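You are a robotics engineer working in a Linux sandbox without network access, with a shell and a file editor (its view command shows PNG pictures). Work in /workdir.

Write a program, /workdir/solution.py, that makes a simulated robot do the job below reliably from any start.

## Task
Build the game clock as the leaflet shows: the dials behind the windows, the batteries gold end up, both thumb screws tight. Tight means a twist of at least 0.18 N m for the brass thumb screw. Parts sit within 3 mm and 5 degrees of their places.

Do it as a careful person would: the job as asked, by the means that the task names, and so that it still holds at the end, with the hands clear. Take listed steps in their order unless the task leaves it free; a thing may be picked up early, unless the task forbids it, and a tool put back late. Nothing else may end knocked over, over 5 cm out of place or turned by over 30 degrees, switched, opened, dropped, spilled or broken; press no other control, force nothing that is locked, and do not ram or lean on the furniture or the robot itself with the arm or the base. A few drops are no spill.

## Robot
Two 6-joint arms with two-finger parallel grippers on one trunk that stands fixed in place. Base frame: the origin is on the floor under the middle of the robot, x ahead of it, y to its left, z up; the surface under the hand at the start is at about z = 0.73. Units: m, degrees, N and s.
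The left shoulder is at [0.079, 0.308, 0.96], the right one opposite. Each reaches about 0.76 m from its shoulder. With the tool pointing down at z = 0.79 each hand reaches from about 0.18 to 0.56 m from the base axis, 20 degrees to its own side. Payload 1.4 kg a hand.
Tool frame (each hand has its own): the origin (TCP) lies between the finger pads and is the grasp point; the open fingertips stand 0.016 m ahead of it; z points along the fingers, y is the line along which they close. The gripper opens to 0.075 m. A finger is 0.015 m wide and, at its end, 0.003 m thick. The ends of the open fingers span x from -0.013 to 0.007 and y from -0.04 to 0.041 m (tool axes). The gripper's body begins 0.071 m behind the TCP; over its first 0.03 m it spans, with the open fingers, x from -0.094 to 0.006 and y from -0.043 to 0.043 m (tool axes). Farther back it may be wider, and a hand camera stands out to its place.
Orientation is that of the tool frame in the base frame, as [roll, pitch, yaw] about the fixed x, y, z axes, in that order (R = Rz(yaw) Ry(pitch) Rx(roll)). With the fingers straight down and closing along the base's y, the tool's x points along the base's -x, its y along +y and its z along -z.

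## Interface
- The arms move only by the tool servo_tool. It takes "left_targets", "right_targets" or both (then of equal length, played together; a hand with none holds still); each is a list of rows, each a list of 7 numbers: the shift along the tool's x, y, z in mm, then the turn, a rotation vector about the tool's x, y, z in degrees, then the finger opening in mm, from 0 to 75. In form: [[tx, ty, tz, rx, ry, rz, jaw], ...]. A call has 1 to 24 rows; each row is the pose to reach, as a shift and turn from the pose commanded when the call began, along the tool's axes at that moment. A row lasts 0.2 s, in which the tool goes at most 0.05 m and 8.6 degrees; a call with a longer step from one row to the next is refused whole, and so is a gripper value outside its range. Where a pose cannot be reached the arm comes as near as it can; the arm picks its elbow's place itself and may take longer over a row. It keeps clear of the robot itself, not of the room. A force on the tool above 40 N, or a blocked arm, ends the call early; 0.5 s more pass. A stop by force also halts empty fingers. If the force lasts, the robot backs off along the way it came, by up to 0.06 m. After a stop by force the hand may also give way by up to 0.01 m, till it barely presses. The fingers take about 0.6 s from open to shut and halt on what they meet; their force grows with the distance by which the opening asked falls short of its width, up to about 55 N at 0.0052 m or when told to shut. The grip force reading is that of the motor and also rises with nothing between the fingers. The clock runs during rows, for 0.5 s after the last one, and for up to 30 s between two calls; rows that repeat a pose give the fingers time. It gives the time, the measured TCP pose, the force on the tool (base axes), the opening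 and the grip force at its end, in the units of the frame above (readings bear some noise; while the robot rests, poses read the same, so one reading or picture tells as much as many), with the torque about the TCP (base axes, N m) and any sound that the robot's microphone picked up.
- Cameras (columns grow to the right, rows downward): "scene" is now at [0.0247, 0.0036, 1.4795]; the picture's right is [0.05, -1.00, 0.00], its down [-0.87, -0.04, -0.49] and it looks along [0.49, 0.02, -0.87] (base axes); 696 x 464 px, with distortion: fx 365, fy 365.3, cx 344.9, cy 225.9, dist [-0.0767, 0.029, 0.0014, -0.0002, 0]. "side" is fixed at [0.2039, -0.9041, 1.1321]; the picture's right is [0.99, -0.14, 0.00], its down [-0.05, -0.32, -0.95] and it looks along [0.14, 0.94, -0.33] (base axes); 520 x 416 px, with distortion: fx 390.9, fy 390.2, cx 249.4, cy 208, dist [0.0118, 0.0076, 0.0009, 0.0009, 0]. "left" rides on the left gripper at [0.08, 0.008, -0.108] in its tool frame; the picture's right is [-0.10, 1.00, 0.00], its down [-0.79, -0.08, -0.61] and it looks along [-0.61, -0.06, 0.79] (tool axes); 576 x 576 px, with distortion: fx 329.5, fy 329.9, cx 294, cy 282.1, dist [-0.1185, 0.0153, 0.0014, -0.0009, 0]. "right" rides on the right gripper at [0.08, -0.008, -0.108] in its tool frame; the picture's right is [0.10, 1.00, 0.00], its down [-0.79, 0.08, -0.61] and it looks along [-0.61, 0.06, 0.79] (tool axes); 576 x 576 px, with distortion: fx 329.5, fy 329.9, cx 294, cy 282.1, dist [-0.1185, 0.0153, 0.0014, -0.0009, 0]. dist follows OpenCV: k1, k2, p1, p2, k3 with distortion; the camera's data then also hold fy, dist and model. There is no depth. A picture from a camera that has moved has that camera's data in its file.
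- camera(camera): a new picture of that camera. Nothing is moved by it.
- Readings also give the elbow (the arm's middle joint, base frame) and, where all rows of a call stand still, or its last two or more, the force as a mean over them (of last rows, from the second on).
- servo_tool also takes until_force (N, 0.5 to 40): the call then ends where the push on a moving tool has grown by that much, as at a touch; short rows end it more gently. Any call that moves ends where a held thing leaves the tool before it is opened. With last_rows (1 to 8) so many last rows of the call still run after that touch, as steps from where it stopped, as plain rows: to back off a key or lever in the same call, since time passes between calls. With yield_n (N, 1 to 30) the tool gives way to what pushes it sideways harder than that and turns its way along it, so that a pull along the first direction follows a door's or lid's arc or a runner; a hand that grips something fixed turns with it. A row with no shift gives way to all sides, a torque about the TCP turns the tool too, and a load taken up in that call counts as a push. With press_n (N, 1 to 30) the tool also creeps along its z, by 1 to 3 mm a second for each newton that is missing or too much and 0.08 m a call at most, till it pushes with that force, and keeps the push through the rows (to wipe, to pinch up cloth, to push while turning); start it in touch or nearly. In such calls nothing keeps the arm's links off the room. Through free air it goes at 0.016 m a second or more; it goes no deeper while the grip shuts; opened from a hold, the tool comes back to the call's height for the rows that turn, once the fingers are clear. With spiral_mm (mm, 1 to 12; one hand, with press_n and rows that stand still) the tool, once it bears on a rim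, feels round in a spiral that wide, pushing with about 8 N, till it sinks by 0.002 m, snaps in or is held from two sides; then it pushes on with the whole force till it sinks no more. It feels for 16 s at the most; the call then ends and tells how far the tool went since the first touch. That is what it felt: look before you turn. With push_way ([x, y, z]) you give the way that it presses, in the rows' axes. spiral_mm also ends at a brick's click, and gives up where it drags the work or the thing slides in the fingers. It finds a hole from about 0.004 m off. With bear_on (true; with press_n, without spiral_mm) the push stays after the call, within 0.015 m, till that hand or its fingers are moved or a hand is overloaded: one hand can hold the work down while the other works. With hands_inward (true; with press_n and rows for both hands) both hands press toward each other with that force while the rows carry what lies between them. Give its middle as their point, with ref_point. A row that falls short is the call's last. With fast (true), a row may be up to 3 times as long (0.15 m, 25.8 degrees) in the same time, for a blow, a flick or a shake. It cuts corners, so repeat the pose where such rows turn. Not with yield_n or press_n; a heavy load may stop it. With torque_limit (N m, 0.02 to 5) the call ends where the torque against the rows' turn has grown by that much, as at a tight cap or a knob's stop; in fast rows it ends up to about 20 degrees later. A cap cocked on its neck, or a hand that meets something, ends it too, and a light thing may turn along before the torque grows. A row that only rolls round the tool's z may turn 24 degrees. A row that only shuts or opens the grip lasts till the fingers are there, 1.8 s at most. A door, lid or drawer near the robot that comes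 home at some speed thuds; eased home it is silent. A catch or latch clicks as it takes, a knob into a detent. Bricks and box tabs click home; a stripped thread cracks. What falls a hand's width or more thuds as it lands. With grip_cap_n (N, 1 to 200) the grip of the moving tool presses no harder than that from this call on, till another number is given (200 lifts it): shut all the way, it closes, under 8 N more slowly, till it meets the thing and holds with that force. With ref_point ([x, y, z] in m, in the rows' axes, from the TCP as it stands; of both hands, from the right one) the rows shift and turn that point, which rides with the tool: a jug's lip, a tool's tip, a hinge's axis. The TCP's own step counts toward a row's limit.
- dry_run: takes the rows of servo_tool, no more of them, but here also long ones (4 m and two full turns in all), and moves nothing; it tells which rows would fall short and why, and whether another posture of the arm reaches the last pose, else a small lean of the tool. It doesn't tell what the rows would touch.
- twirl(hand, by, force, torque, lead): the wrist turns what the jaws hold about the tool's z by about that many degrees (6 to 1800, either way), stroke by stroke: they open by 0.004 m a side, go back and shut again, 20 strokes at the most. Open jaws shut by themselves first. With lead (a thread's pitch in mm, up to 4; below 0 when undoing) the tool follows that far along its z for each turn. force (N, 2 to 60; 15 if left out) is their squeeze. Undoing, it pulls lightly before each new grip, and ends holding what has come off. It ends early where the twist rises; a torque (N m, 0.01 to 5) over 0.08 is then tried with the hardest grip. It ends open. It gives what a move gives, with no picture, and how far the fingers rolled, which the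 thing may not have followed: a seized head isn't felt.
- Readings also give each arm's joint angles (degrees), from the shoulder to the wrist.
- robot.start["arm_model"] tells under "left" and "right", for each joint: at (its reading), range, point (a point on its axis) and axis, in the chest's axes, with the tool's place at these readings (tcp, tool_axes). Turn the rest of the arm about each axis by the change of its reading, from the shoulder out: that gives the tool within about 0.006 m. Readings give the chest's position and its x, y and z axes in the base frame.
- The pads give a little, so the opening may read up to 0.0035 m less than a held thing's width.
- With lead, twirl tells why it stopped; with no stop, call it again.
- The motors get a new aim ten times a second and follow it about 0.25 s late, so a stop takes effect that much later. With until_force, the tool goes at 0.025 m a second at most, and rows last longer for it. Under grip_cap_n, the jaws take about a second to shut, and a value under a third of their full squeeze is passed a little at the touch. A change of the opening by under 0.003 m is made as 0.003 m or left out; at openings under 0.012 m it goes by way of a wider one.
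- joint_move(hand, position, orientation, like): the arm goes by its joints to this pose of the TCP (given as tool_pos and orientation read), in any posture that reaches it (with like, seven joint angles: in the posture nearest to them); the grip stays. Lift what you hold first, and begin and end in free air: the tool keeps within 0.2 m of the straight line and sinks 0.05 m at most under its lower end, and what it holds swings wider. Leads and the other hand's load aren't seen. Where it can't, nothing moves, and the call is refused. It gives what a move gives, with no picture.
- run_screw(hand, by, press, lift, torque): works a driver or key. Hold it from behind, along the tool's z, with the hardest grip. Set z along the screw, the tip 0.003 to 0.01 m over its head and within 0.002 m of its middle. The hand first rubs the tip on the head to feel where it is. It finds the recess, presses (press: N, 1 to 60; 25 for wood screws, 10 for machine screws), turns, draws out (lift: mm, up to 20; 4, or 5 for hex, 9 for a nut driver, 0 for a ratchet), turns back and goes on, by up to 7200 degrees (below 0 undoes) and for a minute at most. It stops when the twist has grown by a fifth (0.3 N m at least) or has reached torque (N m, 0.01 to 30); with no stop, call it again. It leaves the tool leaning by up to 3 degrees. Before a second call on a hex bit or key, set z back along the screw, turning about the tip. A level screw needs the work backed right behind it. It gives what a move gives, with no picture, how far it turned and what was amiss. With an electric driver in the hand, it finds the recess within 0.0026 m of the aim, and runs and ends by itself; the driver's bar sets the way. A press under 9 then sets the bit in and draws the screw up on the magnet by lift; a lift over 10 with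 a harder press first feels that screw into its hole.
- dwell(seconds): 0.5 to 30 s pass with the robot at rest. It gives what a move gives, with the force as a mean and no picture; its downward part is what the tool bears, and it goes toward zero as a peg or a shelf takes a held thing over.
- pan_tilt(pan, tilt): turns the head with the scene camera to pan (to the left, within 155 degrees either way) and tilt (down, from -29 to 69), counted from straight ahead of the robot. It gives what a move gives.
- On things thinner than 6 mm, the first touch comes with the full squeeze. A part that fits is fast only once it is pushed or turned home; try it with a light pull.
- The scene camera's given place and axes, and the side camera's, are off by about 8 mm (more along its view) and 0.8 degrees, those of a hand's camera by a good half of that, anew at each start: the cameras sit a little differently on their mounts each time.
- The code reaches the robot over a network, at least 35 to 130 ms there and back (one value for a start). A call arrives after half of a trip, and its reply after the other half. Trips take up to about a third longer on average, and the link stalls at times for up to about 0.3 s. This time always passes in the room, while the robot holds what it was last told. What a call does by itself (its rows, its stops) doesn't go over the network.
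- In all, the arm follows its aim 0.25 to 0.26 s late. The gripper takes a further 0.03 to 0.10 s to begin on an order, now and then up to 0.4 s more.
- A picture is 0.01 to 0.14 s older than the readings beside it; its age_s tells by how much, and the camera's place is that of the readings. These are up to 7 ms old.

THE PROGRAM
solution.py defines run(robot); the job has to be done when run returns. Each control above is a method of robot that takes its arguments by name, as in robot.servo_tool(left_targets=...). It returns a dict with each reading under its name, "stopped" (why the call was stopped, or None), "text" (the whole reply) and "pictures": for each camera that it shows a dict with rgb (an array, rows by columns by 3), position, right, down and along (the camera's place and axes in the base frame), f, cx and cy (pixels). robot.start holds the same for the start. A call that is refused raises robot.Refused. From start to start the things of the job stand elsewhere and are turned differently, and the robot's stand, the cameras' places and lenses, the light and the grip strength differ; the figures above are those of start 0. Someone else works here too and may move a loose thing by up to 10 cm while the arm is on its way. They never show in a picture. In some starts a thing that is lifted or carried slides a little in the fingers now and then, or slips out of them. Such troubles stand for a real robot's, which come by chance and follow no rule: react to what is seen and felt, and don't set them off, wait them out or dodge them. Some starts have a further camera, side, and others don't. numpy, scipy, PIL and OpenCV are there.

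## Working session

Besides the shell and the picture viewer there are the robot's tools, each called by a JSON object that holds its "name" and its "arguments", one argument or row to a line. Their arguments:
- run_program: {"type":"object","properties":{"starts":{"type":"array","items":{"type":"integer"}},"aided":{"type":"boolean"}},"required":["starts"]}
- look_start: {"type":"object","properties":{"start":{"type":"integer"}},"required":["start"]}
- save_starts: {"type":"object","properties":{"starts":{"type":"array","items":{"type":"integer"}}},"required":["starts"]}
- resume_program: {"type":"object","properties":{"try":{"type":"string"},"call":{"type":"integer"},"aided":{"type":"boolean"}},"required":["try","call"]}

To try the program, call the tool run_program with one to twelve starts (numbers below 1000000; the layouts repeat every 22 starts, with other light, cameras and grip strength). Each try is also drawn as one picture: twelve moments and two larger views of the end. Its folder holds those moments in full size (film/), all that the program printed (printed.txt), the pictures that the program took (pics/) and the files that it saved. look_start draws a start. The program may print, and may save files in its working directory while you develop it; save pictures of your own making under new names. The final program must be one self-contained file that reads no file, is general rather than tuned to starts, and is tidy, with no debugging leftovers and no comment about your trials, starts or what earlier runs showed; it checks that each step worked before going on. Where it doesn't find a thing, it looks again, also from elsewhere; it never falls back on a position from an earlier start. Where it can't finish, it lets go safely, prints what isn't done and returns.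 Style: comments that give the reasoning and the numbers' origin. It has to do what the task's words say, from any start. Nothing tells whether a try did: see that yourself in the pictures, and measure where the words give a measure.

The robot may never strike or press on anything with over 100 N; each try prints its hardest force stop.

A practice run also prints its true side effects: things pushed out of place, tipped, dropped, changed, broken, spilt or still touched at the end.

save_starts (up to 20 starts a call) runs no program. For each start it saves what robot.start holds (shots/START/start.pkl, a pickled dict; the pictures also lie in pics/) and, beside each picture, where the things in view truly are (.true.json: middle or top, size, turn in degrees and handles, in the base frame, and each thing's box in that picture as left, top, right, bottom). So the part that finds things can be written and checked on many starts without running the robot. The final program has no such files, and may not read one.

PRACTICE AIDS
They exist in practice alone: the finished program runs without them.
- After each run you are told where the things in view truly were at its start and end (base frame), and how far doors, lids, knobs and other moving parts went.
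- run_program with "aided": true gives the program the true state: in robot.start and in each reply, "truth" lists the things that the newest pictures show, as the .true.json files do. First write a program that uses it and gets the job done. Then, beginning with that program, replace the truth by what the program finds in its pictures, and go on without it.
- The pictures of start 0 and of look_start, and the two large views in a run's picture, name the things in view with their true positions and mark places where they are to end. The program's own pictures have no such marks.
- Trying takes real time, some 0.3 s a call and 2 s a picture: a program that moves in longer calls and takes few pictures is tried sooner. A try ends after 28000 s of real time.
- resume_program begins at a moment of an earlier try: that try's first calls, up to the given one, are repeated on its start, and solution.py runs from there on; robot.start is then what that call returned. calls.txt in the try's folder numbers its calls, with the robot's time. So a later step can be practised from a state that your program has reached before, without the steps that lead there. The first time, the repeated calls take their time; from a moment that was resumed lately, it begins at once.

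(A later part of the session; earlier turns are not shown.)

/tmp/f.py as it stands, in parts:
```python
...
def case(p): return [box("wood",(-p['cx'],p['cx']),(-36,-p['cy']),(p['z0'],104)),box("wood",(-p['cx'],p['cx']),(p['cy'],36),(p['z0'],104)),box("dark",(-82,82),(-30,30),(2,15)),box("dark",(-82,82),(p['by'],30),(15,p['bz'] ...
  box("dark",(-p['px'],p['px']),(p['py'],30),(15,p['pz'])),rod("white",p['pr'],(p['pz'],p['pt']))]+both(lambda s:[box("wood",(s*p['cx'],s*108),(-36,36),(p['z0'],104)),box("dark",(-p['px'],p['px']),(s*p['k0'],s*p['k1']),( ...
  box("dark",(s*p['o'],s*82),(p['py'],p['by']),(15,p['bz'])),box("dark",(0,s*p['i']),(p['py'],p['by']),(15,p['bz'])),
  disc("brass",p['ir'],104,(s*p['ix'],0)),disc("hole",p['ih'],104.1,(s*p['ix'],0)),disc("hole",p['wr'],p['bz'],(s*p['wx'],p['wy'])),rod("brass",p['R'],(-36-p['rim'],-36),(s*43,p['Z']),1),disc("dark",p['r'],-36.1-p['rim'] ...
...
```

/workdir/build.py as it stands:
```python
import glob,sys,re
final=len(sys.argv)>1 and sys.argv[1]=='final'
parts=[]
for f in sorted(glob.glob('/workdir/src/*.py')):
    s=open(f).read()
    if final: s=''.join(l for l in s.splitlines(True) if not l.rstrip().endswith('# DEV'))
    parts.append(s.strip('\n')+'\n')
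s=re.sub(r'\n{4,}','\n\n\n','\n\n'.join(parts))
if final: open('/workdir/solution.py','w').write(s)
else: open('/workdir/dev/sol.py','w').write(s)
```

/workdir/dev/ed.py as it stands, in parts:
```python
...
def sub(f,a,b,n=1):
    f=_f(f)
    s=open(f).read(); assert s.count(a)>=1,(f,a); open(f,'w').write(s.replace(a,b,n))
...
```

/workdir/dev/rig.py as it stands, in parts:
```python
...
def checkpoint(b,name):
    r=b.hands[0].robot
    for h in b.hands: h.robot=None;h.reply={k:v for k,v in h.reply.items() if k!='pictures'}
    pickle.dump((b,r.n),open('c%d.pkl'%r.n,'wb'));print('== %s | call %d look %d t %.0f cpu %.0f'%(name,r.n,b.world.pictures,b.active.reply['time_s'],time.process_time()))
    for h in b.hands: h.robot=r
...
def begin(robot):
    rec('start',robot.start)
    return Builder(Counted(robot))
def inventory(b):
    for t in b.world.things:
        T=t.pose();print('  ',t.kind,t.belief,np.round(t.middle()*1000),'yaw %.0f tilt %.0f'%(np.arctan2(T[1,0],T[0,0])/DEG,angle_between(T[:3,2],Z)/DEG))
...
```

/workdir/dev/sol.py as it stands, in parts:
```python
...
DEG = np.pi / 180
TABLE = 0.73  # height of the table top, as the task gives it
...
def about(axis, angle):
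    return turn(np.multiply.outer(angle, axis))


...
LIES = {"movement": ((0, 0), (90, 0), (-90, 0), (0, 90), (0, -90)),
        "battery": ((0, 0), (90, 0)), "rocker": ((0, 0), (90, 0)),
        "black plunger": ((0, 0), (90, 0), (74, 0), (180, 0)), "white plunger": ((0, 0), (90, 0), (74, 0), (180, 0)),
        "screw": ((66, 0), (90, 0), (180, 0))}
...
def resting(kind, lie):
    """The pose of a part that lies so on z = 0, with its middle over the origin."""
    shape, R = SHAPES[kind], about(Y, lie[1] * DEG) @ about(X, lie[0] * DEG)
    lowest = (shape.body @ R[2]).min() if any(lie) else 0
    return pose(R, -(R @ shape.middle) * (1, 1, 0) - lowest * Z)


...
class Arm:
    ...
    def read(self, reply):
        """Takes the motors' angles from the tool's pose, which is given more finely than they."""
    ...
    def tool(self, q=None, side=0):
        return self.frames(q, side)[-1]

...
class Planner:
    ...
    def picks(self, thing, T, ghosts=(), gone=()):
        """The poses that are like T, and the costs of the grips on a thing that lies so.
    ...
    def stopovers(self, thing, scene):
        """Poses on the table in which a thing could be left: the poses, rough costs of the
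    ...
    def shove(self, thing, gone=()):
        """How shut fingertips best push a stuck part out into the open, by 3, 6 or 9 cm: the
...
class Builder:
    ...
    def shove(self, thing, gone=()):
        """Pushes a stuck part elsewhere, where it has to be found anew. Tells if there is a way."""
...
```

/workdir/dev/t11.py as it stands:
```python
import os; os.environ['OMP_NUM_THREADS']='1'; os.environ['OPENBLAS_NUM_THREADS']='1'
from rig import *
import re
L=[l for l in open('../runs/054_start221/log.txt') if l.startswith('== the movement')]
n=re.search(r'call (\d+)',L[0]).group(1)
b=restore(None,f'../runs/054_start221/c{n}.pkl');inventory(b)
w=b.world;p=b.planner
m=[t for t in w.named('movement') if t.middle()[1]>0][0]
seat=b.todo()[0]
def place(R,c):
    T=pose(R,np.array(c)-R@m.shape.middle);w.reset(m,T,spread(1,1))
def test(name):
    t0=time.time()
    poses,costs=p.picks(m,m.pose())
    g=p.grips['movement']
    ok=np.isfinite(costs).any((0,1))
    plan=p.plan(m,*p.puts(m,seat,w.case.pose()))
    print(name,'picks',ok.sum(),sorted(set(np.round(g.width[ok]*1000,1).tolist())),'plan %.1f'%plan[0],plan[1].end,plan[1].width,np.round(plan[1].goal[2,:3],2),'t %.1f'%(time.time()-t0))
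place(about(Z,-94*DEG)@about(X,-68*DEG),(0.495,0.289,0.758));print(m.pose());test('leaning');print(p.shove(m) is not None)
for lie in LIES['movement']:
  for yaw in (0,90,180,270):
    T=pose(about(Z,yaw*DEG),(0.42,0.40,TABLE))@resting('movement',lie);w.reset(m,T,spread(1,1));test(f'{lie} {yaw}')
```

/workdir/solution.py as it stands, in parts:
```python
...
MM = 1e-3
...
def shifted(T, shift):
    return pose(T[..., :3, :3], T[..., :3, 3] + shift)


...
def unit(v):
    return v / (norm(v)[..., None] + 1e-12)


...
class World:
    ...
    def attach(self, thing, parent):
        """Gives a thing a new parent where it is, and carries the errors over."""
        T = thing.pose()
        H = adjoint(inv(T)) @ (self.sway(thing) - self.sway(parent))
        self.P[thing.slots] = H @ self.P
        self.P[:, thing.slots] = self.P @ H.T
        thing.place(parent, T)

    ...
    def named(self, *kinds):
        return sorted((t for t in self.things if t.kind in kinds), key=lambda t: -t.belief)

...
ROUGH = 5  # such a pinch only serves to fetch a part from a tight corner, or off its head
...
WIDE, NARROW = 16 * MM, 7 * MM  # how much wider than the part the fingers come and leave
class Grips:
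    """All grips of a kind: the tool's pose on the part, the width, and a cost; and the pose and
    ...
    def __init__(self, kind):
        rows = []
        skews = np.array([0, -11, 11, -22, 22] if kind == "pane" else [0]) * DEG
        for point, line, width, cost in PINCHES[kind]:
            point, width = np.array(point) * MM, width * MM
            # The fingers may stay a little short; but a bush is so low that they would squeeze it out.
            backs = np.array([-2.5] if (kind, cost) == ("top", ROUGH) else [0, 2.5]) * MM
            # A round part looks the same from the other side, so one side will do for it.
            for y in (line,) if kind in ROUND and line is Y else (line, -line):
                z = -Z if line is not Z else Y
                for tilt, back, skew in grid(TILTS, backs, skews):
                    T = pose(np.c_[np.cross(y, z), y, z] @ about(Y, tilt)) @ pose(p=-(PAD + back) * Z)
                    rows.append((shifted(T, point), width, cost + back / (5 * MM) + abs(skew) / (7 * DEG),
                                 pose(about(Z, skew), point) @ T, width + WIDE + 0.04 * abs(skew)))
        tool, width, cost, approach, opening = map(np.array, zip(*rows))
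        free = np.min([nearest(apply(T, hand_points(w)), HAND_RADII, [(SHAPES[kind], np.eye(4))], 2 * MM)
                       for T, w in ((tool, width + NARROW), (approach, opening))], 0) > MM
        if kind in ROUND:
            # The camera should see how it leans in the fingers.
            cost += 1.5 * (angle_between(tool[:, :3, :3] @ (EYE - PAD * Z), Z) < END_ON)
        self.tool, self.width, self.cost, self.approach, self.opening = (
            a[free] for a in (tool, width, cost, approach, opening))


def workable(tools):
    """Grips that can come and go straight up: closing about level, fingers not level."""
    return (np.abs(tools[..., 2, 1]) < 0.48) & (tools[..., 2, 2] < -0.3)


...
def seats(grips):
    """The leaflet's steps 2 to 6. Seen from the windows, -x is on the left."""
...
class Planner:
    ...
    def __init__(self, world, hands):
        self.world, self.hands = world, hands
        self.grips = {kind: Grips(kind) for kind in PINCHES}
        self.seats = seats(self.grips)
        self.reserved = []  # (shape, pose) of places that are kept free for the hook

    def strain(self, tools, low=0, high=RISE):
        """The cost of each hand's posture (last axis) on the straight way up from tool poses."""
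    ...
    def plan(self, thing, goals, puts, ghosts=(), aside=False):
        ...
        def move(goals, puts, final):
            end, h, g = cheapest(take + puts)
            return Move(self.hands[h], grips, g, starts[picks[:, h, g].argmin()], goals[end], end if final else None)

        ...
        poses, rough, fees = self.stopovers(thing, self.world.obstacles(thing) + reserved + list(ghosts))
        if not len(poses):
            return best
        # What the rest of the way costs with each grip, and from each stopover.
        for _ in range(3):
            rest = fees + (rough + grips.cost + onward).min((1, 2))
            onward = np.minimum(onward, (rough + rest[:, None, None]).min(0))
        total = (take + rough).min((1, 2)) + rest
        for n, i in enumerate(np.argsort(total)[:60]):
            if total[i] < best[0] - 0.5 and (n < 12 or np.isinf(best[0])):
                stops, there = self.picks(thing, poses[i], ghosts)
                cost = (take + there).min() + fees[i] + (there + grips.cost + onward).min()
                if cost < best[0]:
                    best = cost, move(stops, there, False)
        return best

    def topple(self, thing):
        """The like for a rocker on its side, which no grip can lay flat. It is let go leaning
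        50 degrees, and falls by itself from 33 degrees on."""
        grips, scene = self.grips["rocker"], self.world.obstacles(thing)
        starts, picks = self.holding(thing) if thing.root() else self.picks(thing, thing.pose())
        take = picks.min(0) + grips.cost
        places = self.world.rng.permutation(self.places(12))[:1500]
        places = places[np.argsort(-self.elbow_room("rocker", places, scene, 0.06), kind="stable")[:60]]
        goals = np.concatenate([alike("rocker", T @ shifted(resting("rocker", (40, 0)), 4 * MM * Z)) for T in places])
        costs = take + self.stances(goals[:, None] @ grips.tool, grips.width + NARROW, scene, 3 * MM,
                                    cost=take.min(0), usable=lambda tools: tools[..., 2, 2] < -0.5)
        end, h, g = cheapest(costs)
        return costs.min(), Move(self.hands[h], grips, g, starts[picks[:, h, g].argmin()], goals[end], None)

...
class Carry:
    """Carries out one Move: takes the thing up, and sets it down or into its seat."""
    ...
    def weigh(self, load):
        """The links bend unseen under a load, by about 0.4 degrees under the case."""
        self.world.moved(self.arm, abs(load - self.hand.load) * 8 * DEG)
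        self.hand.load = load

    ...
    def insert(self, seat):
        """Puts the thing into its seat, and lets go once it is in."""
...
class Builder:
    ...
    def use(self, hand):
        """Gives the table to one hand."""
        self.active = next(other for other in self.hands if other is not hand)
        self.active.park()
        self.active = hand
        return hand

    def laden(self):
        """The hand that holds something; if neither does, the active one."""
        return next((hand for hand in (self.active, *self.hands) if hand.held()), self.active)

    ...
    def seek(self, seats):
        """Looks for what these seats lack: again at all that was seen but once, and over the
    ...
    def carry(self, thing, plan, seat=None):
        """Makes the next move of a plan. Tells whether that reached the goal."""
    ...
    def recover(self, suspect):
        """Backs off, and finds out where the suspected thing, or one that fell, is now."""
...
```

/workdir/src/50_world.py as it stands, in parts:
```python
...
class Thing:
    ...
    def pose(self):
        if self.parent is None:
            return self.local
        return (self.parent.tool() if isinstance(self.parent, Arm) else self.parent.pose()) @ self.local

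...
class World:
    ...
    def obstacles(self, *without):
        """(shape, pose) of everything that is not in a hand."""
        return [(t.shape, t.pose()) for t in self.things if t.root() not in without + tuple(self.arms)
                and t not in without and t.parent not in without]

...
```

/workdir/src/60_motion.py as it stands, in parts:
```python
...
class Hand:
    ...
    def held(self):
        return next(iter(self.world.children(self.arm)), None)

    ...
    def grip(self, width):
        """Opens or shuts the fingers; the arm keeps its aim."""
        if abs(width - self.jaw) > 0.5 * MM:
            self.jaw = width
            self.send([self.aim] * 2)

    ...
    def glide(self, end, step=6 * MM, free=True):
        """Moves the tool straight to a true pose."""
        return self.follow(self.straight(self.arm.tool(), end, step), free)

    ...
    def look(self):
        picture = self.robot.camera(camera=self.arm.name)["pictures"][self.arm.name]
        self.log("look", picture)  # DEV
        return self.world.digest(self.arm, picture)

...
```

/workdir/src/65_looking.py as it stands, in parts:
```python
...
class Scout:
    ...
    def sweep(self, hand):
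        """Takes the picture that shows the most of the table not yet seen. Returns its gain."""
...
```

```bash
cd /workdir; cat src/50_world.py
```

```text
# ---------------------------------------------------------------------------------- world

class Thing:
    """A part or a holder. Its pose counts from its parent: the base, an arm's tool or a thing."""

    def __init__(self, kind, slot, local):
        self.kind, self.shape, self.slots = kind, SHAPES[kind], slice(slot, slot + 6)
        self.local, self.parent = local, None
        self.belief = 0  # grows with each sighting, falls when it is missed in plain view
        self.facing = 0  # evidence that it is not turned end for end
        self.seen = -1  # the number of the last picture that showed it
        self.hidden = False  # the last picture could not tell
        self.play = None  # how it may have slid in the fingers or stuck above its seat (covariance)
        self.jarred = False  # it has met something since it last showed in the fingers
        self.failures = []  # poses of the tool in which it could not be gripped
        self.speed, self.track = np.zeros(3), None  # if it rolls; and when and where it showed

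    def pose(self):
        if self.parent is None:
            return self.local
        return (self.parent.tool() if isinstance(self.parent, Arm) else self.parent.pose()) @ self.local

    def ahead(self, seconds):
        return shifted(self.pose(), self.speed * seconds)

    def time_it(self, time):
        """Finds its speed from two sightings. A round part on its side may wander on for minutes."""
        T = self.pose()
        if self.parent or self.kind not in ROUND or abs(T[2, 2]) > 0.15:
            self.speed, self.track = np.zeros(3), None
        elif self.track is None or time > self.track[0] + 30 or T[:3, 2] @ self.track[1][:3, 2] < 0.9:
            self.track = time, T
        elif time > self.track[0] + 4:
            way = (self.middle() - apply(self.track[1], self.shape.middle)) * (1, 1, 0)
            self.speed, self.track = way / (time - self.track[0]) * (norm(way) > 5 * MM), (time, T)

    def place(self, parent, T):
        self.parent, self.local, self.play = parent, np.eye(4), None
        self.speed = self.speed * (parent is None)
        self.local = inv(self.pose()) @ T

    def root(self):
        """The arm that carries it, by itself or on something else; None if it stands."""
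        return self.parent.root() if isinstance(self.parent, Thing) else self.parent

    def middle(self):
        return apply(self.pose(), self.shape.middle)


class Fit:
    """A shape fitted to a picture, with its pose in the camera; see View.align and View.check."""

    def __init__(self, *results):
        self.motion, self.matrix, self.vector, self.support, self.marks = results[:5]
        self.agree, self.spill, self.share = results[5:]
        self.pose, self.score, self.end_on = None, None, False


# Scores of fits run up to 1: one that needs no second thought, one that will do for a new
# thing, and one that will do for a thing where it was expected.
SURE, FRESH, GOOD = 0.8, 0.72, 0.62
UNIQUE = ("case", "closed case", "top", "pane holder")
MOVED = 0.13  # someone may move a thing by 10 cm; a first guess at it is good to 3 cm


class World:
    """All that is known: a Kalman filter over the arms' errors and the things' poses."""
    ROOM = 40  # things, with some to spare for false ones

    def __init__(self, start):
        self.arms = [Arm("left", 0, start), Arm("right", 36, start)]
        self.things, self.pictures, self.time = [], 0, start["time_s"]
        self.case = None  # the one that is built on, once that is settled
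        self.sought = set(SHAPES) - {"closed case"}  # the kinds that may lie on the table
        self.astray = set()  # the kinds that are missed, and may have fallen anywhere
        self.excused = []  # things that were just missed in a picture, but then found in their place
        self.P = block_diag(*[arm.prior()[1] for arm in self.arms], np.zeros((6 * self.ROOM,) * 2))
        self.ground, self.rng = Ground(self.arms), np.random.default_rng(0)

    # -- the filter

    def sway(self, owner, camera=False):
        """The motion of a tool, a camera or a thing, in base axes, for each error."""
        M = np.zeros((6, len(self.P)))
        if isinstance(owner, Arm):
            M[:, owner.slots] = owner.sway(camera)
        elif owner is not None:
            M = self.sway(owner.parent)
            M[:, owner.slots] += adjoint(owner.pose())
        return M

    def update(self, H, matrix, vector, noise=0):
        """Takes in information (matrix, vector) on the motion H @ errors, plus some noise."""
        PH = self.P @ H.T
        gain = PH @ np.linalg.inv(np.eye(len(H)) + matrix @ (H @ PH + noise))
        change = gain @ vector
        self.P -= gain @ matrix @ PH.T
        self.P = (self.P + self.P.T) / 2
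        for arm in self.arms:
            arm.errors += change[arm.slots].reshape(6, 6)
        for thing in self.things:
            thing.local = thing.local @ nudge(change[thing.slots])

    def moved(self, arm, travel):
        """Forgets an arm's drift after so much joint travel; it holds for about 30 degrees."""
        keep = np.exp(-travel / (30 * DEG))
        drift = np.arange(18, 24) + arm.slots.start
        arm.errors[3] *= keep
        self.P[drift] *= keep
        self.P[:, drift] *= keep
        self.P[drift, drift] += (1 - keep ** 2) * Arm.DOUBT[18:24] ** 2

    def tick(self, time):
        """Lets things roll on, for half a minute after they last showed."""
        for thing in self.children(None):
            if thing.speed.any() and self.time < thing.track[0] + 30:
                thing.local = thing.ahead(time - self.time)
                self.unsettle(thing, spread((1, 1, 0), (0, 0, 1)) * (time - self.time))
        self.time = time

    def doubt(self, thing, covariance, frame=None):
        """A covariance of motions in this frame, or about a thing's middle, in the thing's axes."""
        A = adjoint(inv(thing.pose()) @ (pose(p=thing.middle()) if frame is None else frame))
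        return A @ covariance @ A.T

    def unsettle(self, thing, covariance, frame=None):
        self.P[thing.slots, thing.slots] += self.doubt(thing, covariance, frame)

    def attach(self, thing, parent):
        """Gives a thing a new parent where it is, and carries the errors over."""
        T = thing.pose()
        H = adjoint(inv(T)) @ (self.sway(thing) - self.sway(parent))
        self.P[thing.slots] = H @ self.P
        self.P[:, thing.slots] = self.P @ H.T
        thing.place(parent, T)

    def reset(self, thing, T, covariance, parent=None, frame=None):
        """Starts a thing's estimate anew at pose T."""
        thing.place(parent, T)
        self.P[thing.slots] = self.P[:, thing.slots] = 0
        self.unsettle(thing, covariance, frame)

    def add(self, kind, T, covariance, parent=None):
        used = {thing.slots.start for thing in self.things}
        thing = Thing(kind, min(set(range(72, len(self.P), 6)) - used), T)
        self.things.append(thing)
        self.reset(thing, T, covariance, parent)
        return thing

    def forget(self, thing):
        for child in self.children(thing):
            self.forget(child)
        self.things = [other for other in self.things if other is not thing]

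    def children(self, parent):
        return [thing for thing in self.things if thing.parent is parent]

    def named(self, *kinds):
        return sorted((t for t in self.things if t.kind in kinds), key=lambda t: -t.belief)

    def obstacles(self, *without):
        """(shape, pose) of everything that is not in a hand."""
        return [(t.shape, t.pose()) for t in self.things if t.root() not in without + tuple(self.arms)
                and t not in without and t.parent not in without]

    # -- pictures

    def scene(self, arm, *without):
        """What can hide something from an arm's camera, in that camera's axes."""
        back = inv(arm.camera())
        return [(t.shape, back @ t.pose()) for t in self.things
                if t.kind != "pane" and t not in without and (t.parent or t) not in without]

    def other_arm(self, arm):
        """The pixels that the other arm covers in this arm's picture."""
        other = next(a for a in self.arms if a is not arm)
        frames = other.frames()
        centres, radii = arm_spheres(frames)
        seen = apply(inv(arm.camera()), np.vstack([apply(frames[-1], hand_points(other.width)), centres]))
        mask, pixels = np.zeros(arm.lens.size[::-1], np.uint8), arm.lens.project(seen)
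        sizes = (np.r_[HAND_RADII, radii] + 3 * MM) * arm.lens.f[0] / np.maximum(seen[:, 2], 0.02)
        for pixel, size in zip(pixels[seen[:, 2] > 0.02], sizes[seen[:, 2] > 0.02]):
            cv2.circle(mask, pixel.round().astype(int).tolist(), int(size) + 1, 1, -1)
        return mask > 0

    def gauge(self, arm, view):
        """Finds the camera's place on its mount from the fingertips, when table is behind them."""
        T = inv(arm.eye())
        if sum(abs(width - arm.width) < 0.02 for width in arm.gauged) >= 2 or self.children(arm):
            return
        pixels = arm.lens.project(apply(T, arm.finger_marks(T)[0]))
        behind = lookup(view.colours, pixels[:, None] + grid((-20, 0, 20), (-25, -10)))
        if np.mean(behind == COLOURS.index("table")) < 0.65 or \
                np.mean(np.isin(behind, (COLOURS.index("table"), COLOURS.index("dark")))) < 0.97:
            return
        H = adjoint(inv(arm.tool())) @ (self.sway(arm) - self.sway(arm, True))
        found = view.align(arm.finger_marks, T, H @ self.P @ H.T + spread(0.05, 0.02), self.rng)
        if found and found[3] > 0.8:
            # Blur makes the thin tips look thicker, so their distance is not taken from this.
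            along = np.r_[0.03 * unit(FINGER[0, 0] * Z - arm.eye()[:3, 3]), 0, 0, 0]
            self.update(H, *found[1:3], np.outer(along, along))
            arm.gauged.append(arm.width)

    def match(self, arm, view, shape, T, prior, others, certain=False, riders=()):
        """Fits a shape near pose T (base frame) to a picture. None if the picture can't tell.

        Unless it is certain what the thing is, more of its colour beside it speaks against it.
        If it is certain, a close view of a corner is as good as a far view of most of it.
        riders: the things that sit in it, which hide some of it wherever it is.
        """
        def beside(at):
            return others + [(t.shape, at @ t.local) for t in riders if t.kind != "pane"]

        T = inv(arm.camera()) @ T
        found = view.align(lambda at: view.marks(shape, at, beside(at)), T, prior, self.rng)
        if found is None:
            return None
        fit = Fit(*found, *view.check(shape, T @ nudge(found[0]), beside(T @ nudge(found[0]))))
        fit.pose = T @ nudge(fit.motion)
        if (rim := shape.end_rim(inv(fit.pose)[:3, 3])) is not None:
            # A rim by itself tells in which direction it lies (to 0.7 px), and no more.
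            way = rim - inv(fit.pose)[:3, 3]
            H = adjoint(inv(pose(swing(Z, way), rim)))[:2] * arm.lens.f[0] / (0.7 * norm(way))
            fit.matrix, fit.vector, fit.end_on = H.T @ H, H.T @ H @ fit.motion, True
        fit.share = max(fit.share, min(fit.marks / 200, 0.7) * (certain and shape.radius > 0.1))
        fit.score = fit.support - 2 * max(fit.spill - 0.02, 0) * (not certain) - max(0.55 - fit.agree, 0)
        fit.score -= max(fit.motion @ np.linalg.solve(prior, fit.motion) - 20, 0) / 40
        here, there = self.stems(arm, view, shape, arm.camera() @ fit.pose)
        fit.dev = here, there  # DEV
        fit.score += 0.15 * here - 0.4 * max(there - here, 0)
        return fit

    def stems(self, arm, view, shape, T):
        """How plainly a lying part's stem shows where it should, and on the head's other side."""
        if not level_stem(shape, T):
            return 0, 0
        return [view.stem(shape, inv(arm.camera()) @ way) for way in (T, end_for_end(shape, T))]

    def relation(self, arm, thing):
        """The motion of a thing against an arm's camera, in its own axes, for each error."""
        return adjoint(inv(thing.pose())) @ (self.sway(thing) - self.sway(arm, True))

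    def sight(self, arm, view, thing, extra=0):
        H = self.relation(arm, thing)
        certain = thing.parent is not None or thing is self.case or thing.belief > 2
        fit = self.match(arm, view, thing.shape, thing.pose(), H @ self.P @ H.T + spread(0.05, 0.02) + extra,
                         self.scene(arm, thing), certain, self.children(thing))
        self.note(arm, view, thing.kind, fit, "old")  # DEV
        return fit

    def second_sight(self, arm, view, thing):
        """Seeks a thing that fits badly farther off, as far as its play goes. In free air a held
        thing only slides; it takes a push to swing it round."""
        fit = self.sight(arm, view, thing)
        if fit and fit.score <= SURE and thing.play is not None:
            wider = self.sight(arm, view, thing, thing.play)
            if not (wider and wider.share > 0.3 and wider.score > max(fit.score + 0.1, GOOD)):
                suspect = thing.parent is arm and thing.jarred and fit.score < GOOD
                wider = suspect and self.swung(arm, view, thing, fit.score + 0.2)
            if wider:
                self.P[thing.slots, thing.slots] += thing.play
                return wider
        return fit

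    def swung(self, arm, view, thing, least):
        """Finds a thing that has swung round between the pads, if it fits at least so well.

        Brass mirrors the wood and never fits well there, so it is the stem that has to show.
        """
        local, stemmed = thing.local, thing.shape in STEMMED
        best = max(least, 0.5 if thing.kind == "screw" else FRESH), None, local
        for angle in np.array([18, -18, 36, -36, 54, -54, 72, -72]) * DEG:
            thing.local = pose(about(Y, angle), PAD * Z) @ pose(p=-PAD * Z) @ local
            fit = self.sight(arm, view, thing, thing.play)
            if fit and fit.share > 0.5 and fit.score > best[0] and not fit.end_on and (
                    not stemmed or view.stem(thing.shape, fit.pose) > 0.3):
                best = fit.score, fit, thing.local
        thing.local = best[2]
        return best[1]

    def accept(self, arm, thing, fit):
        """Takes in a fit's edges, unless they contradict what has been learnt since it began."""
        H, now = self.relation(arm, thing), gap(thing.pose(), arm.camera() @ fit.pose)
        vector = fit.vector + fit.matrix @ (now - fit.motion)
        prior = H @ self.P @ H.T + spread(0.05, 0.02)
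        motion = np.linalg.solve(fit.matrix + np.linalg.inv(prior), vector)
        if motion @ np.linalg.solve(prior, motion) + (motion - now) @ fit.matrix @ (motion - now) > 40:
            return False
        # All edges of a thing may be off alike, by half a pixel; that tells on a small, far one.
        way, radius = thing.middle() - arm.camera()[:3, 3], thing.shape.radius
        bias = 0.5 * norm(way) / arm.lens.f[0] * np.r_[1, 1, norm(way) / radius, [1 / radius] * 3]
        noise = self.doubt(thing, np.diag(bias ** 2), pose(swing(Z, way), thing.middle()))
        self.update(H, fit.matrix, vector, noise * (thing.parent is None))
        thing.seen, thing.belief = self.pictures, min(thing.belief + 1, 4)
        return True

    def turn_over(self, arm, view, case):
        """The case fits its outline either way round; its windows and wells tell which is right."""
        others = self.scene(arm, case)
        for sign, turned in ((1, np.eye(4)), (-1, HALF_TURN)):
            T = inv(arm.camera()) @ case.pose() @ turned
            points, across, step, plain = view.marks(case.shape, T, others)
            x, y, z = points.T / MM
            # The windows' rims, and the wells and the edge of the block that they are in.
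            own = (y < -36.5) | (np.abs(z - 74) < 0.5) & (y > 5) & (y < 28) & (np.abs(x) > 12)
            if own.any():
                pixels, normals, _ = view.slopes(T, points[own], across[own])
                strength = view.crossings(pixels, normals, step[own], plain[own], 1.5)[1].max(1)
                case.facing += sign * np.sum(strength - 0.25) / 20
        if case.facing < 0:
            case.facing *= -1
            self.flip(case)

    def slacks(self, kind, T, view, blob):
        """The doubts about a new thing's pose, each with its handicap. It lies flat on the
        table, or else it leans or stands on another thing that it touches."""
        tilt = 2 if kind == "screw" else 0.3 if kind in ROUND else 0.1
        yield 0, spread((30, 30, 0.15 + tilt / 5), (tilt, tilt, 10))
        points = apply(T, SHAPES[kind].body)
        beside = lookup(view.labels, blob[::len(blob) // 300 + 1, None] + grid((-4, 4), (-4, 4)))
        if kind in PINCHES and kind != "case" and (np.mean(beside == COLOURS.index("pine")) > 0.03 or any(
                t.shape.distance(apply(inv(t.pose()), points)).min() < 3 * MM
                for t in self.children(None) if t.kind != kind and t.shape.radius > 0.04)):
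            yield 0.12, spread((30, 30, 6), (12, 12, 10))

    def unexplained(self, arm, view, margin=3):
        """A picture's labels without the things that are known to be there."""
        labels = view.labels.copy()
        for thing in self.things:
            if thing.kind != "pane" and (thing.seen == self.pictures or thing.root() or thing.hidden):
                labels[view.outline(thing.shape, inv(arm.camera()) @ thing.pose(), margin)] = UNSEEN
        return labels

    def blobs(self, arm, labels, colour, level=0.03):
        """The pixels of each patch of a colour that has a part's size at this level above the table."""
        mask = cv2.morphologyEx((labels == COLOURS.index(colour)).astype(np.uint8), cv2.MORPH_OPEN, np.ones((2, 2)))
        count, blobs, boxes, _ = cv2.connectedComponentsWithStats(mask)
        for i in 1 + np.argsort(-boxes[1:count, 4])[:10]:
            left, top, width, height, area = boxes[i]
            window = np.s_[max(top - 6, 0):top + height + 6, max(left - 6, 0):left + width + 6]
            inside = (blobs[window] == i).astype(np.uint8)
            rim = labels[window][cv2.dilate(inside, np.ones((11, 11))) > cv2.dilate(inside, np.ones((5, 5)))]
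            # Pictures of the parts on the leaflet have white all round; a tab has its movement.
            ground = np.isin(rim, [COLOURS.index(c) for c in ("table", "dark")[:1 + (colour == "red")]])
            blob = np.argwhere(inside)[:, ::-1] + (window[1].start, window[0].start)
            way = arm.camera()[:3, :3] @ arm.lens.rays(blob.mean(0))[0]
            depth = (TABLE + level - arm.camera()[2, 3]) / min(way[2], -1e-3)
            size = area * (depth / arm.lens.f[0] / MM) ** 2
            if area >= 14 and ground.mean() > 0.12 and depth * norm(way) < 0.75 and \
                    SIZES[colour][0] < size < SIZES[colour][1]:
                yield blob

    def discover(self, arm, view, colour, doubtful):
        """Tries the kinds that this colour stands for on each blob that nothing explains.

        doubtful: the fits of known things that were only fair; a new guess has to beat them.
        """
        kinds = [kind for kind in SIGNS[colour] if kind in self.sought]
        labels = self.unexplained(arm, view)
        for blob in self.blobs(arm, labels, colour) if kinds else ():
            if np.mean(lookup(labels, blob) == UNSEEN) > 0.5:
                continue
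            # The usual way of lying comes first, unless another fits clearly better.
            guesses = sorted(((score * (0.85 if n else 1), T, kind, n)
                              for kind in kinds for n, rest in enumerate(RESTING[kind])
                              for score, T in view.guess(kind, rest, colour, blob, labels, arm.camera(), self.rng)),
                             key=lambda guess: -guess[0])
            best = None
            for score, T, kind, lie in guesses[:4]:
                if score < max(0.3 * len(blob), 0.7 * guesses[0][0]):
                    break
                shape = SHAPES[kind]
                if np.diff(self.stems(arm, view, shape, T)) > 0.5:
                    T = end_for_end(shape, T)
                rivals = [t for t in self.children(None) if t.seen < self.pictures and t.kind in SIGNS[colour]
                          and norm(t.middle() - apply(T, shape.middle)) <
                          (MOVED * (t.kind == kind) if t is self.case else 0.025 + 0.3 * shape.radius)]
                riders = self.children(self.case) if self.case in rivals else []
                if riders and T[:3, 0] @ self.case.pose()[:3, 0] < 0:
                    T = T @ HALF_TURN
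                for handicap, slack in self.slacks(kind, T, view, blob):
                    fit = self.match(arm, view, shape, T, self.pinned(arm, shape, T, slack),
                                     self.scene(arm, *rivals), riders=riders)
                    self.note(arm, view, kind, fit, f"new{lie} {handicap}")  # DEV
                    if fit and fit.share > (0.75 if colour == "pine" else 0.4) and \
                            not self.collides(shape, arm.camera() @ fit.pose):
                        fit.score -= handicap + 0.08 * (lie > 0) + 0.3 * max(0.9 - fit.share, 0)
                        fit.score -= 0.2 * (fit.end_on and bool(rivals))
                        if best is None or fit.score > best[0].score:
                            best = fit, kind, T, slack, rivals
            if best and best[0].score > max([FRESH] + [doubtful[t].score + 0.05 for t in best[4] if t in doubtful]):
                thing = self.admit(arm, *best)
                labels[view.outline(thing.shape, inv(arm.camera()) @ thing.pose(), 3)] = UNSEEN

    def discover_stray(self, arm, view, kind, doubtful):
        """Seeks a fallen part in any pose, on or against anything: wherever its colours show
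        in the picture, but not in a drawing of all that is known.

        A part that may not be in its seat is left out of the drawing; then the better fit wins.
        """
        shape, camera = SHAPES[kind], arm.camera()
        unsure = next((t for t in doubtful if t.kind == kind and t.parent is self.case and t.belief <= 2
                       and t.seen < self.pictures and not t.hidden), None)
        scene = self.scene(arm, unsure)
        ticks = [np.arange(1, n, 3) for n in arm.lens.size[::-1]]
        rays = arm.lens.rays(grid(*ticks)[:, ::-1])
        depth, drawn, _ = cast(scene, rays)
        depth = np.minimum(depth, (camera[2, 3] - TABLE) / np.maximum(-rays @ camera[2, :3], 1e-3))
        depth, drawn = (a.reshape(len(ticks[0]), -1).repeat(3, 0).repeat(3, 1) for a in (depth, drawn))
        own = np.flatnonzero(AGREE[np.unique(shape.tint)].max(0) > 0.5)
        labels = np.where((drawn > 0) & ~np.isin(view.labels, [*own, UNSEEN]), np.uint8(0), view.labels)
        for label in own:
            expected = (AGREE[drawn, label] > 0.5) | ~AGREE.any(1)[drawn]
            labels[(labels == label) & (cv2.dilate(expected.astype(np.uint8), np.ones((9, 9))) > 0)] = UNSEEN
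        colour, slack = next(c for c in SIGNS if kind in SIGNS[c]), spread(4, 12)
        for blob in list(self.blobs(arm, labels, colour, 0.07))[:3]:
            fits = []
            poses = camera @ view.tumble(kind, colour, blob, labels, depth, self.rng)
            for T in poses[self.ground.at(self.ground.inside, apply(poses, shape.middle)) >= 0]:
                fit = self.match(arm, view, shape, T, self.pinned(arm, shape, T, slack), scene)
                self.note(arm, view, kind, fit, "stray")  # DEV
                rivals = [unsure] if unsure and norm(unsure.middle() - apply(T, shape.middle)) < 0.03 else []
                if fit and fit.share > 0.6 and not fit.end_on and not self.collides(shape, camera @ fit.pose) and \
                        fit.score > max([FRESH] + [doubtful[t].score + 0.1 for t in rivals]):
                    fits.append((fit, kind, T, slack, rivals))
            if fits:
                self.admit(arm, *max(fits, key=lambda found: found[0].score))
                return

    def pinned(self, arm, shape, T, slack):
        """The doubt about a guess, in its own axes: its blob fixes it across the line of sight."""
        middle, slots = apply(T, shape.middle), np.s_[arm.slots, arm.slots]
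        A, H = adjoint(inv(T) @ pose(p=middle)), adjoint(inv(T)) @ arm.sway(True)
        sideways = adjoint(inv(pose(swing(Z, middle - arm.camera()[:3, 3]), middle)) @ T)[:2]
        sideways /= 2 * MM + 0.04 * shape.radius
        return np.linalg.inv(np.linalg.inv(A @ slack @ A.T + H @ self.P[slots] @ H.T) + sideways.T @ sideways)

    def collides(self, shape, T):
        inner = apply(T, shape.skin - shape.normal * 3 * MM)
        return any(np.mean(t.shape.distance(apply(inv(t.pose()), inner)) < 0) > 0.15
                   for t in self.things if t.seen == self.pictures)

    def admit(self, arm, fit, kind, T, slack, rivals):
        """Takes in a new sighting. If that kind is missed near by, it is the same thing, moved."""
        gone = [t for t in self.children(None) if t.seen < self.pictures and t.kind == kind and
                (kind in UNIQUE or not t.hidden) and norm(t.middle() - apply(T, SHAPES[kind].middle)) < MOVED]
        thing = next((t for t in rivals + gone if t.kind == kind), None)
        if thing is None:
            if len(self.things) > self.ROOM - 3:
                self.forget(min(self.children(None), key=lambda t: t.belief))
            thing = self.add(kind, T, slack)
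            if kind == "pane holder" and "pane" in self.sought:
                # The pane stands 15 mm deep in the slot, which leaves it a little play.
                self.add("pane", shifted(T, 5 * MM * Z), spread((0.6, 0.6, 0.1), (0.8, 0.8, 0.2)), thing)
        else:
            backward = T[:3, 0] @ thing.pose()[:3, 0] < 0
            self.reset(thing, T, slack)
        self.accept(arm, thing, fit)
        if thing in rivals + gone and backward and kind in UNIQUE:
            self.flip(thing)
        for rival in rivals:
            if rival is not thing:
                self.forget(rival)
        return thing

    def flip(self, thing):
        """Turns a thing's estimate end for end."""
        A = adjoint(HALF_TURN)
        thing.local = thing.local @ HALF_TURN
        self.P[thing.slots] = A @ self.P[thing.slots]
        self.P[:, thing.slots] = self.P[:, thing.slots] @ A.T

    def digest(self, arm, picture):
        """Takes in a picture of an arm's camera, made where the arm now stands."""
        self.pictures += 1
        view = View(picture, arm.lens)
        self.gauge(arm, view)
        view.hide(arm.mask(arm.width, 3 if arm.gauged else 18) | self.other_arm(arm))
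        if self.case and not self.case.root():
            # The work on the case pushes it about.
            self.case.play = self.doubt(self.case, spread((6, 6, 0), (0, 0, 3)))
        # What shows whole and plainly fixes the camera first; the rest is then sought closely.
        doubtful = {}
        for first in (True, False):
            for thing in sorted(self.things, key=lambda t: (t.kind == "pane", -t.shape.radius)):
                if thing.seen < self.pictures and (first or thing in doubtful):
                    fit = self.sight(arm, view, thing) if first else self.second_sight(arm, view, thing)
                    thing.hidden = fit is None or fit.share < 0.5
                    if fit:
                        # The case is not left in doubt, as the parts in it are sought from it.
                        plain = fit.share > (0.75 if first else 0.15) and fit.score > SURE
                        plain |= not first and thing is self.case and fit.share > 0.4 and fit.score > GOOD
                        if not (plain and self.accept(arm, thing, fit)):
                            doubtful[thing] = fit
        for colour in SIGNS:
            self.discover(arm, view, colour, doubtful)
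        for kind in sorted(self.astray):
            self.discover_stray(arm, view, kind, doubtful)
        for thing, fit in doubtful.items():
            if thing in self.things and thing.seen < self.pictures:
                if fit.share > 0.4 and fit.score > GOOD:
                    self.accept(arm, thing, fit)
                elif fit.share > 0.6 and fit.agree < 0.2 and fit.support < 0.65 and thing not in self.excused and (
                        not isinstance(thing.parent, Thing) or thing.parent.seen == self.pictures):
                    thing.belief = max(thing.belief - 2, 0)
        for thing in self.named("case"):
            if thing.seen == self.pictures and not self.children(thing):
                self.turn_over(arm, view, thing)
        for thing in self.children(None):
            if thing.belief <= 0 and thing is not self.case:
                self.forget(thing)
            elif thing.seen == self.pictures:
                thing.time_it(self.time)
        self.ground.record(self.unexplained(arm, view, 5), arm.lens, arm.camera(),
                           [t for t in self.children(None) if t.seen == self.pictures])
        return view

    def note(self, *a):  # DEV
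        pass  # DEV
```

```bash
cd /workdir/dev; python - <<'E'
s=open('t11.py').read().split("place(about(Z,-94")[0]
open('t11.py','w').write(s)
E
cat > t12.py <<'E'
exec(open('t11.py').read().replace(';inventory(b)',''))
place(about(Z,-94*DEG)@about(X,-68*DEG),(0.495,0.289,0.758))
g=p.grips['movement']
poses,costs=p.picks(m,m.pose())
for v,h,k in np.argwhere(np.isfinite(costs)):
    print(h,k,g.width[k],'tool z in part',g.tool[k][:3,2],'x',g.tool[k][:3,0],'world z',(poses[v]@g.tool[k])[:3,2],'%.1f'%costs[v,h,k])
P,rough,fees=p.stopovers(m,w.obstacles(m))
take=costs.min(0)+g.cost
goals,puts=p.puts(m,seat,w.case.pose());onward=puts.min(0)
print('onward',np.isfinite(onward).sum(), 'stops',len(P), np.isfinite((take+rough).min((1,2))).sum())
ok=np.isfinite((take+rough).min((1,2)))
print(np.unique(np.round(P[ok][:,2,:3],1),axis=0,return_counts=True))
for _ in range(3):
    rest = fees + (rough + g.cost + onward).min((1, 2))
    onward = np.minimum(onward, (rough + rest[:, None, None]).min(0))
    print(np.isfinite(onward).sum(),np.isfinite(rest[ok]).sum())
total = (take + rough).min((1, 2)) + rest
for i in np.argsort(total)[:60:6]:
    stops,there=p.picks(m,P[i])
    print('%.1f'%total[i],P[i][:3,3],P[i][2,:3],np.isfinite(there).sum(),(take+there).min(),(there+g.cost+onward).min())
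for lie in LIES['movement']:
  for yaw in (0,90,180,270):
    T=pose(about(Z,yaw*DEG),(0.42,0.40,TABLE))@resting('movement',lie);print(lie,yaw,(take+p.picks(m,T)[1]).min())
sh=p.shove(m);print(sh[0].arm.name,sh[1],sh[2])
E
python t12.py
```

```text
0 594 0.064 tool z in part [0.   0.94 0.34] x [ 0.    0.34 -0.94] world z [ 0.67 -0.05 -0.74] 0.0
0 595 0.064 tool z in part [0.   0.94 0.34] x [ 0.    0.34 -0.94] world z [ 0.67 -0.05 -0.74] 0.0
0 596 0.064 tool z in part [0.   0.98 0.17] x [ 0.    0.17 -0.98] world z [ 0.53 -0.04 -0.85] 0.0
0 597 0.064 tool z in part [0.   0.98 0.17] x [ 0.    0.17 -0.98] world z [ 0.53 -0.04 -0.85] 0.0
0 598 0.064 tool z in part [ 0.  1. -0.] x [ 0. -0. -1.] world z [ 0.37 -0.03 -0.93] 0.0
0 599 0.064 tool z in part [ 0.  1. -0.] x [ 0. -0. -1.] world z [ 0.37 -0.03 -0.93] 0.0
0 600 0.064 tool z in part [ 0.    0.98 -0.17] x [ 0.   -0.17 -0.98] world z [ 0.21 -0.01 -0.98] 0.0
0 601 0.064 tool z in part [ 0.    0.98 -0.17] x [ 0.   -0.17 -0.98] world z [ 0.21 -0.01 -0.98] 0.0
0 602 0.064 tool z in part [ 0.    0.94 -0.34] x [ 0.   -0.34 -0.94] world z [ 0.03 -0.   -1.  ] 0.0
0 603 0.064 tool z in part [ 0.    0.94 -0.34] x [ 0.   -0.34 -0.94] world z [ 0.03 -0.   -1.  ] 0.0
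0 604 0.064 tool z in part [ 0.    0.87 -0.5 ] x [ 0.   -0.5  -0.87] world z [-0.14  0.01 -0.99] 0.4
0 605 0.064 tool z in part [ 0.    0.87 -0.5 ] x [ 0.   -0.5  -0.87] world z [-0.14  0.01 -0.99] 0.4
onward 26 stops 858 134
(array([[ 0., -1.,  0.],
       [ 0.,  0.,  1.]]), array([ 34, 100]))
861 94
1092 109
1092 134
6.4 [0.44 0.4  0.73] [0. 0. 1.] 128 inf 0.0028299581366171196
6.7 [0.44 0.36 0.73] [0. 0. 1.] 179 inf 0.0028299581366171196
6.7 [ 0.5  -0.18  0.73] [0. 0. 1.] 108 inf 0.38155890795888514
6.8 [0.52 0.46 0.73] [0. 0. 1.] 49 inf 0.05221267418599982
7.0 [0.42 0.16 0.73] [0. 0. 1.] 116 inf 0.0028299581366171196
7.1 [0.54 0.46 0.73] [0. 0. 1.] 99 inf 0.7057322683982663
7.2 [0.4  0.44 0.73] [0. 0. 1.] 79 inf 0.0028299581366171196
7.4 [ 0.54 -0.1   0.73] [0. 0. 1.] 68 inf 0.9976378735434852
7.4 [0.44 0.38 0.73] [0. 0. 1.] 114 inf 0.0028299581366171196
7.5 [ 0.48 -0.1   0.73] [0. 0. 1.] 134 inf 0.49185649446038193
(0, 0) 0 inf
(0, 0) 90 inf
(0, 0) 180 inf
(0, 0) 270 inf
(90, 0) 0 inf
(90, 0) 90 inf
(90, 0) 180 inf
(90, 0) 270 inf
(-90, 0) 0 2.0
(-90, 0) 90 inf
(-90, 0) 180 2.0
(-90, 0) 270 2.0
(0, 90) 0 inf
(0, 90) 90 inf
(0, 90) 180 inf
(0, 90) 270 inf
(0, -90) 0 inf
(0, -90) 90 inf
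(0, -90) 180 inf
(0, -90) 270 inf
left [[-0.   -1.    0.    0.51]
 [-1.    0.    0.    0.34]
 [ 0.    0.   -1.    0.75]
 [ 0.    0.    0.    1.  ]] [[-0.   -1.    0.    0.5 ]
 [-1.    0.    0.    0.3 ]
 [ 0.    0.   -1.    0.75]
 [ 0.    0.    0.    1.  ]]
```

```bash
cd /workdir/dev; cp ../solution.py ../final_058.py; cp -r ../src ../src_058; cat ed.py; python - <<'E'
from ed import *
sub('75','''        for n, i in enumerate(np.argsort(total)[:60]):
''','''        # The rough costs may be wrong for a whole way of lying, so after the best few all are sampled.
        order = np.argsort(total)[:np.isfinite(total).sum()]
        for n, i in enumerate(np.r_[order[:12], order[12::len(order) // 48 + 1]]):
''')
sub('70','''            backs = np.array([-2.5] if (kind, cost) == ("top", ROUGH) else [0, 2.5]) * MM
''','''            backs = np.array([-2.5] if (kind, cost) == ("top", ROUGH) else [0, 2.5]) * MM
            # A rocker on its side is taken by its upper half, so that it can lean on the table.
            backs += 4.5 * MM * (kind == "rocker" and line is Z)
            backs = backs[backs < 5 * MM]
''')
sub('75','''        self.reserved = []  # (shape, pose) of places that are kept free for the hook
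''','''        self.reserved = []  # (shape, pose) of places that are kept free for the hook
        self.height = 4 * MM
''')
sub('75','''shifted(resting("rocker", (40, 0)), 4 * MM * Z)''','''shifted(resting("rocker", (40, 0)), self.height * Z)''')
E
cd ..; python build.py; cd dev; cat > exp_topple.py <<'E'
import os; os.environ['OMP_NUM_THREADS']='1'; os.environ['OPENBLAS_NUM_THREADS']='1'
import sys; sys.path.insert(0,'/workdir/dev')
from rig import *
MODE=[0]
def let_go(self, parent, rise):
    hand = self.hand
    self.weigh(0)
    self.world.attach(self.thing, parent)
    hand.grip(self.move.width + NARROW)
    tool = self.arm.tool()
    if MODE[0]==1 and not workable(tool):
        tool=shifted(tool,-15*MM*unit(tool[:3,2]*(1,1,0))-2*MM*Z)
        try: hand.glide(tool,4*MM,free=False)
        except Stopped: print('stopped')
    away = shifted(tool, rise * (Z if workable(tool) else -tool[:3, 2]))
    try:
        hand.glide(away, 4 * MM, free=False)
    except Stopped:
        hand.glide(away, 4 * MM, free=False)
Carry.let_go=let_go
@quiet
def test(robot):
    for k in range(100):
        try: os.mkdir(f'/tmp/variant{k}');break
        except FileExistsError: pass
    b=begin(robot)
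    for h in b.hands: h.grip(0);h.look()
    hand=b.use(b.hands[0])
    for _ in range(5): b.scout.sweep(hand)
    seat=b.seats[3];b.world.case=None
    for n in range(5):
        if not b.seek([seat]): print('The rocker is lost');break
        t=b.world.named('rocker')[0]
        if abs(t.pose()[2,2])>0.5: print('The rocker is flat');break
        MODE[0]=(k+n//2)%3
        b.planner.height=(2*MM,2*MM,14*MM)[MODE[0]]
        print('The try',n,'mode',MODE[0])
        try: b.carry(t,b.planner.topple(t))
        except Trouble as e:
            print('Trouble:',e);b.recover(getattr(e,'thing',None))
            if b.laden().held(): break
    checkpoint(b,'end')
def run(robot): test(robot)
E
cp exp_topple.py ../solution.py; rm -rf /tmp/variant*; python - <<'E'
from rig import *
g=Grips('rocker');print(len(g.tool),np.unique(np.round(g.cost,2)))
E
grep -n "case" ../src/65_looking.py ../src/60_motion.py | head -20
```

```text
import glob
def _f(f): return glob.glob('/workdir/src/'+f+'*')[0] if '/' not in f else f
def sub(f,a,b,n=1):
    f=_f(f)
    s=open(f).read(); assert s.count(a)>=1,(f,a); open(f,'w').write(s.replace(a,b,n))
def between(f,a,b,new):
    """replaces from a up to (not including) b; b=None: to the end"""
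    f=_f(f)
    s=open(f).read(); i=s.index(a); j=s.index(b,i+1) if b else len(s); open(f,'w').write(s[:i]+new+s[j:])
870 [0.3 0.6 0.8 1.1 1.2 1.5]
../src/65_looking.py:77:        tall = [(t.shape, t.pose()) for t in world.named("case", "closed case", "movement")
../src/60_motion.py:56:    STIFFNESS = np.array([80, 80, 80, 30, 10, 10.0])  # N m / rad, from the sag under the case
../src/60_motion.py:104:            # A load stays above the table, in case it slips out.
```

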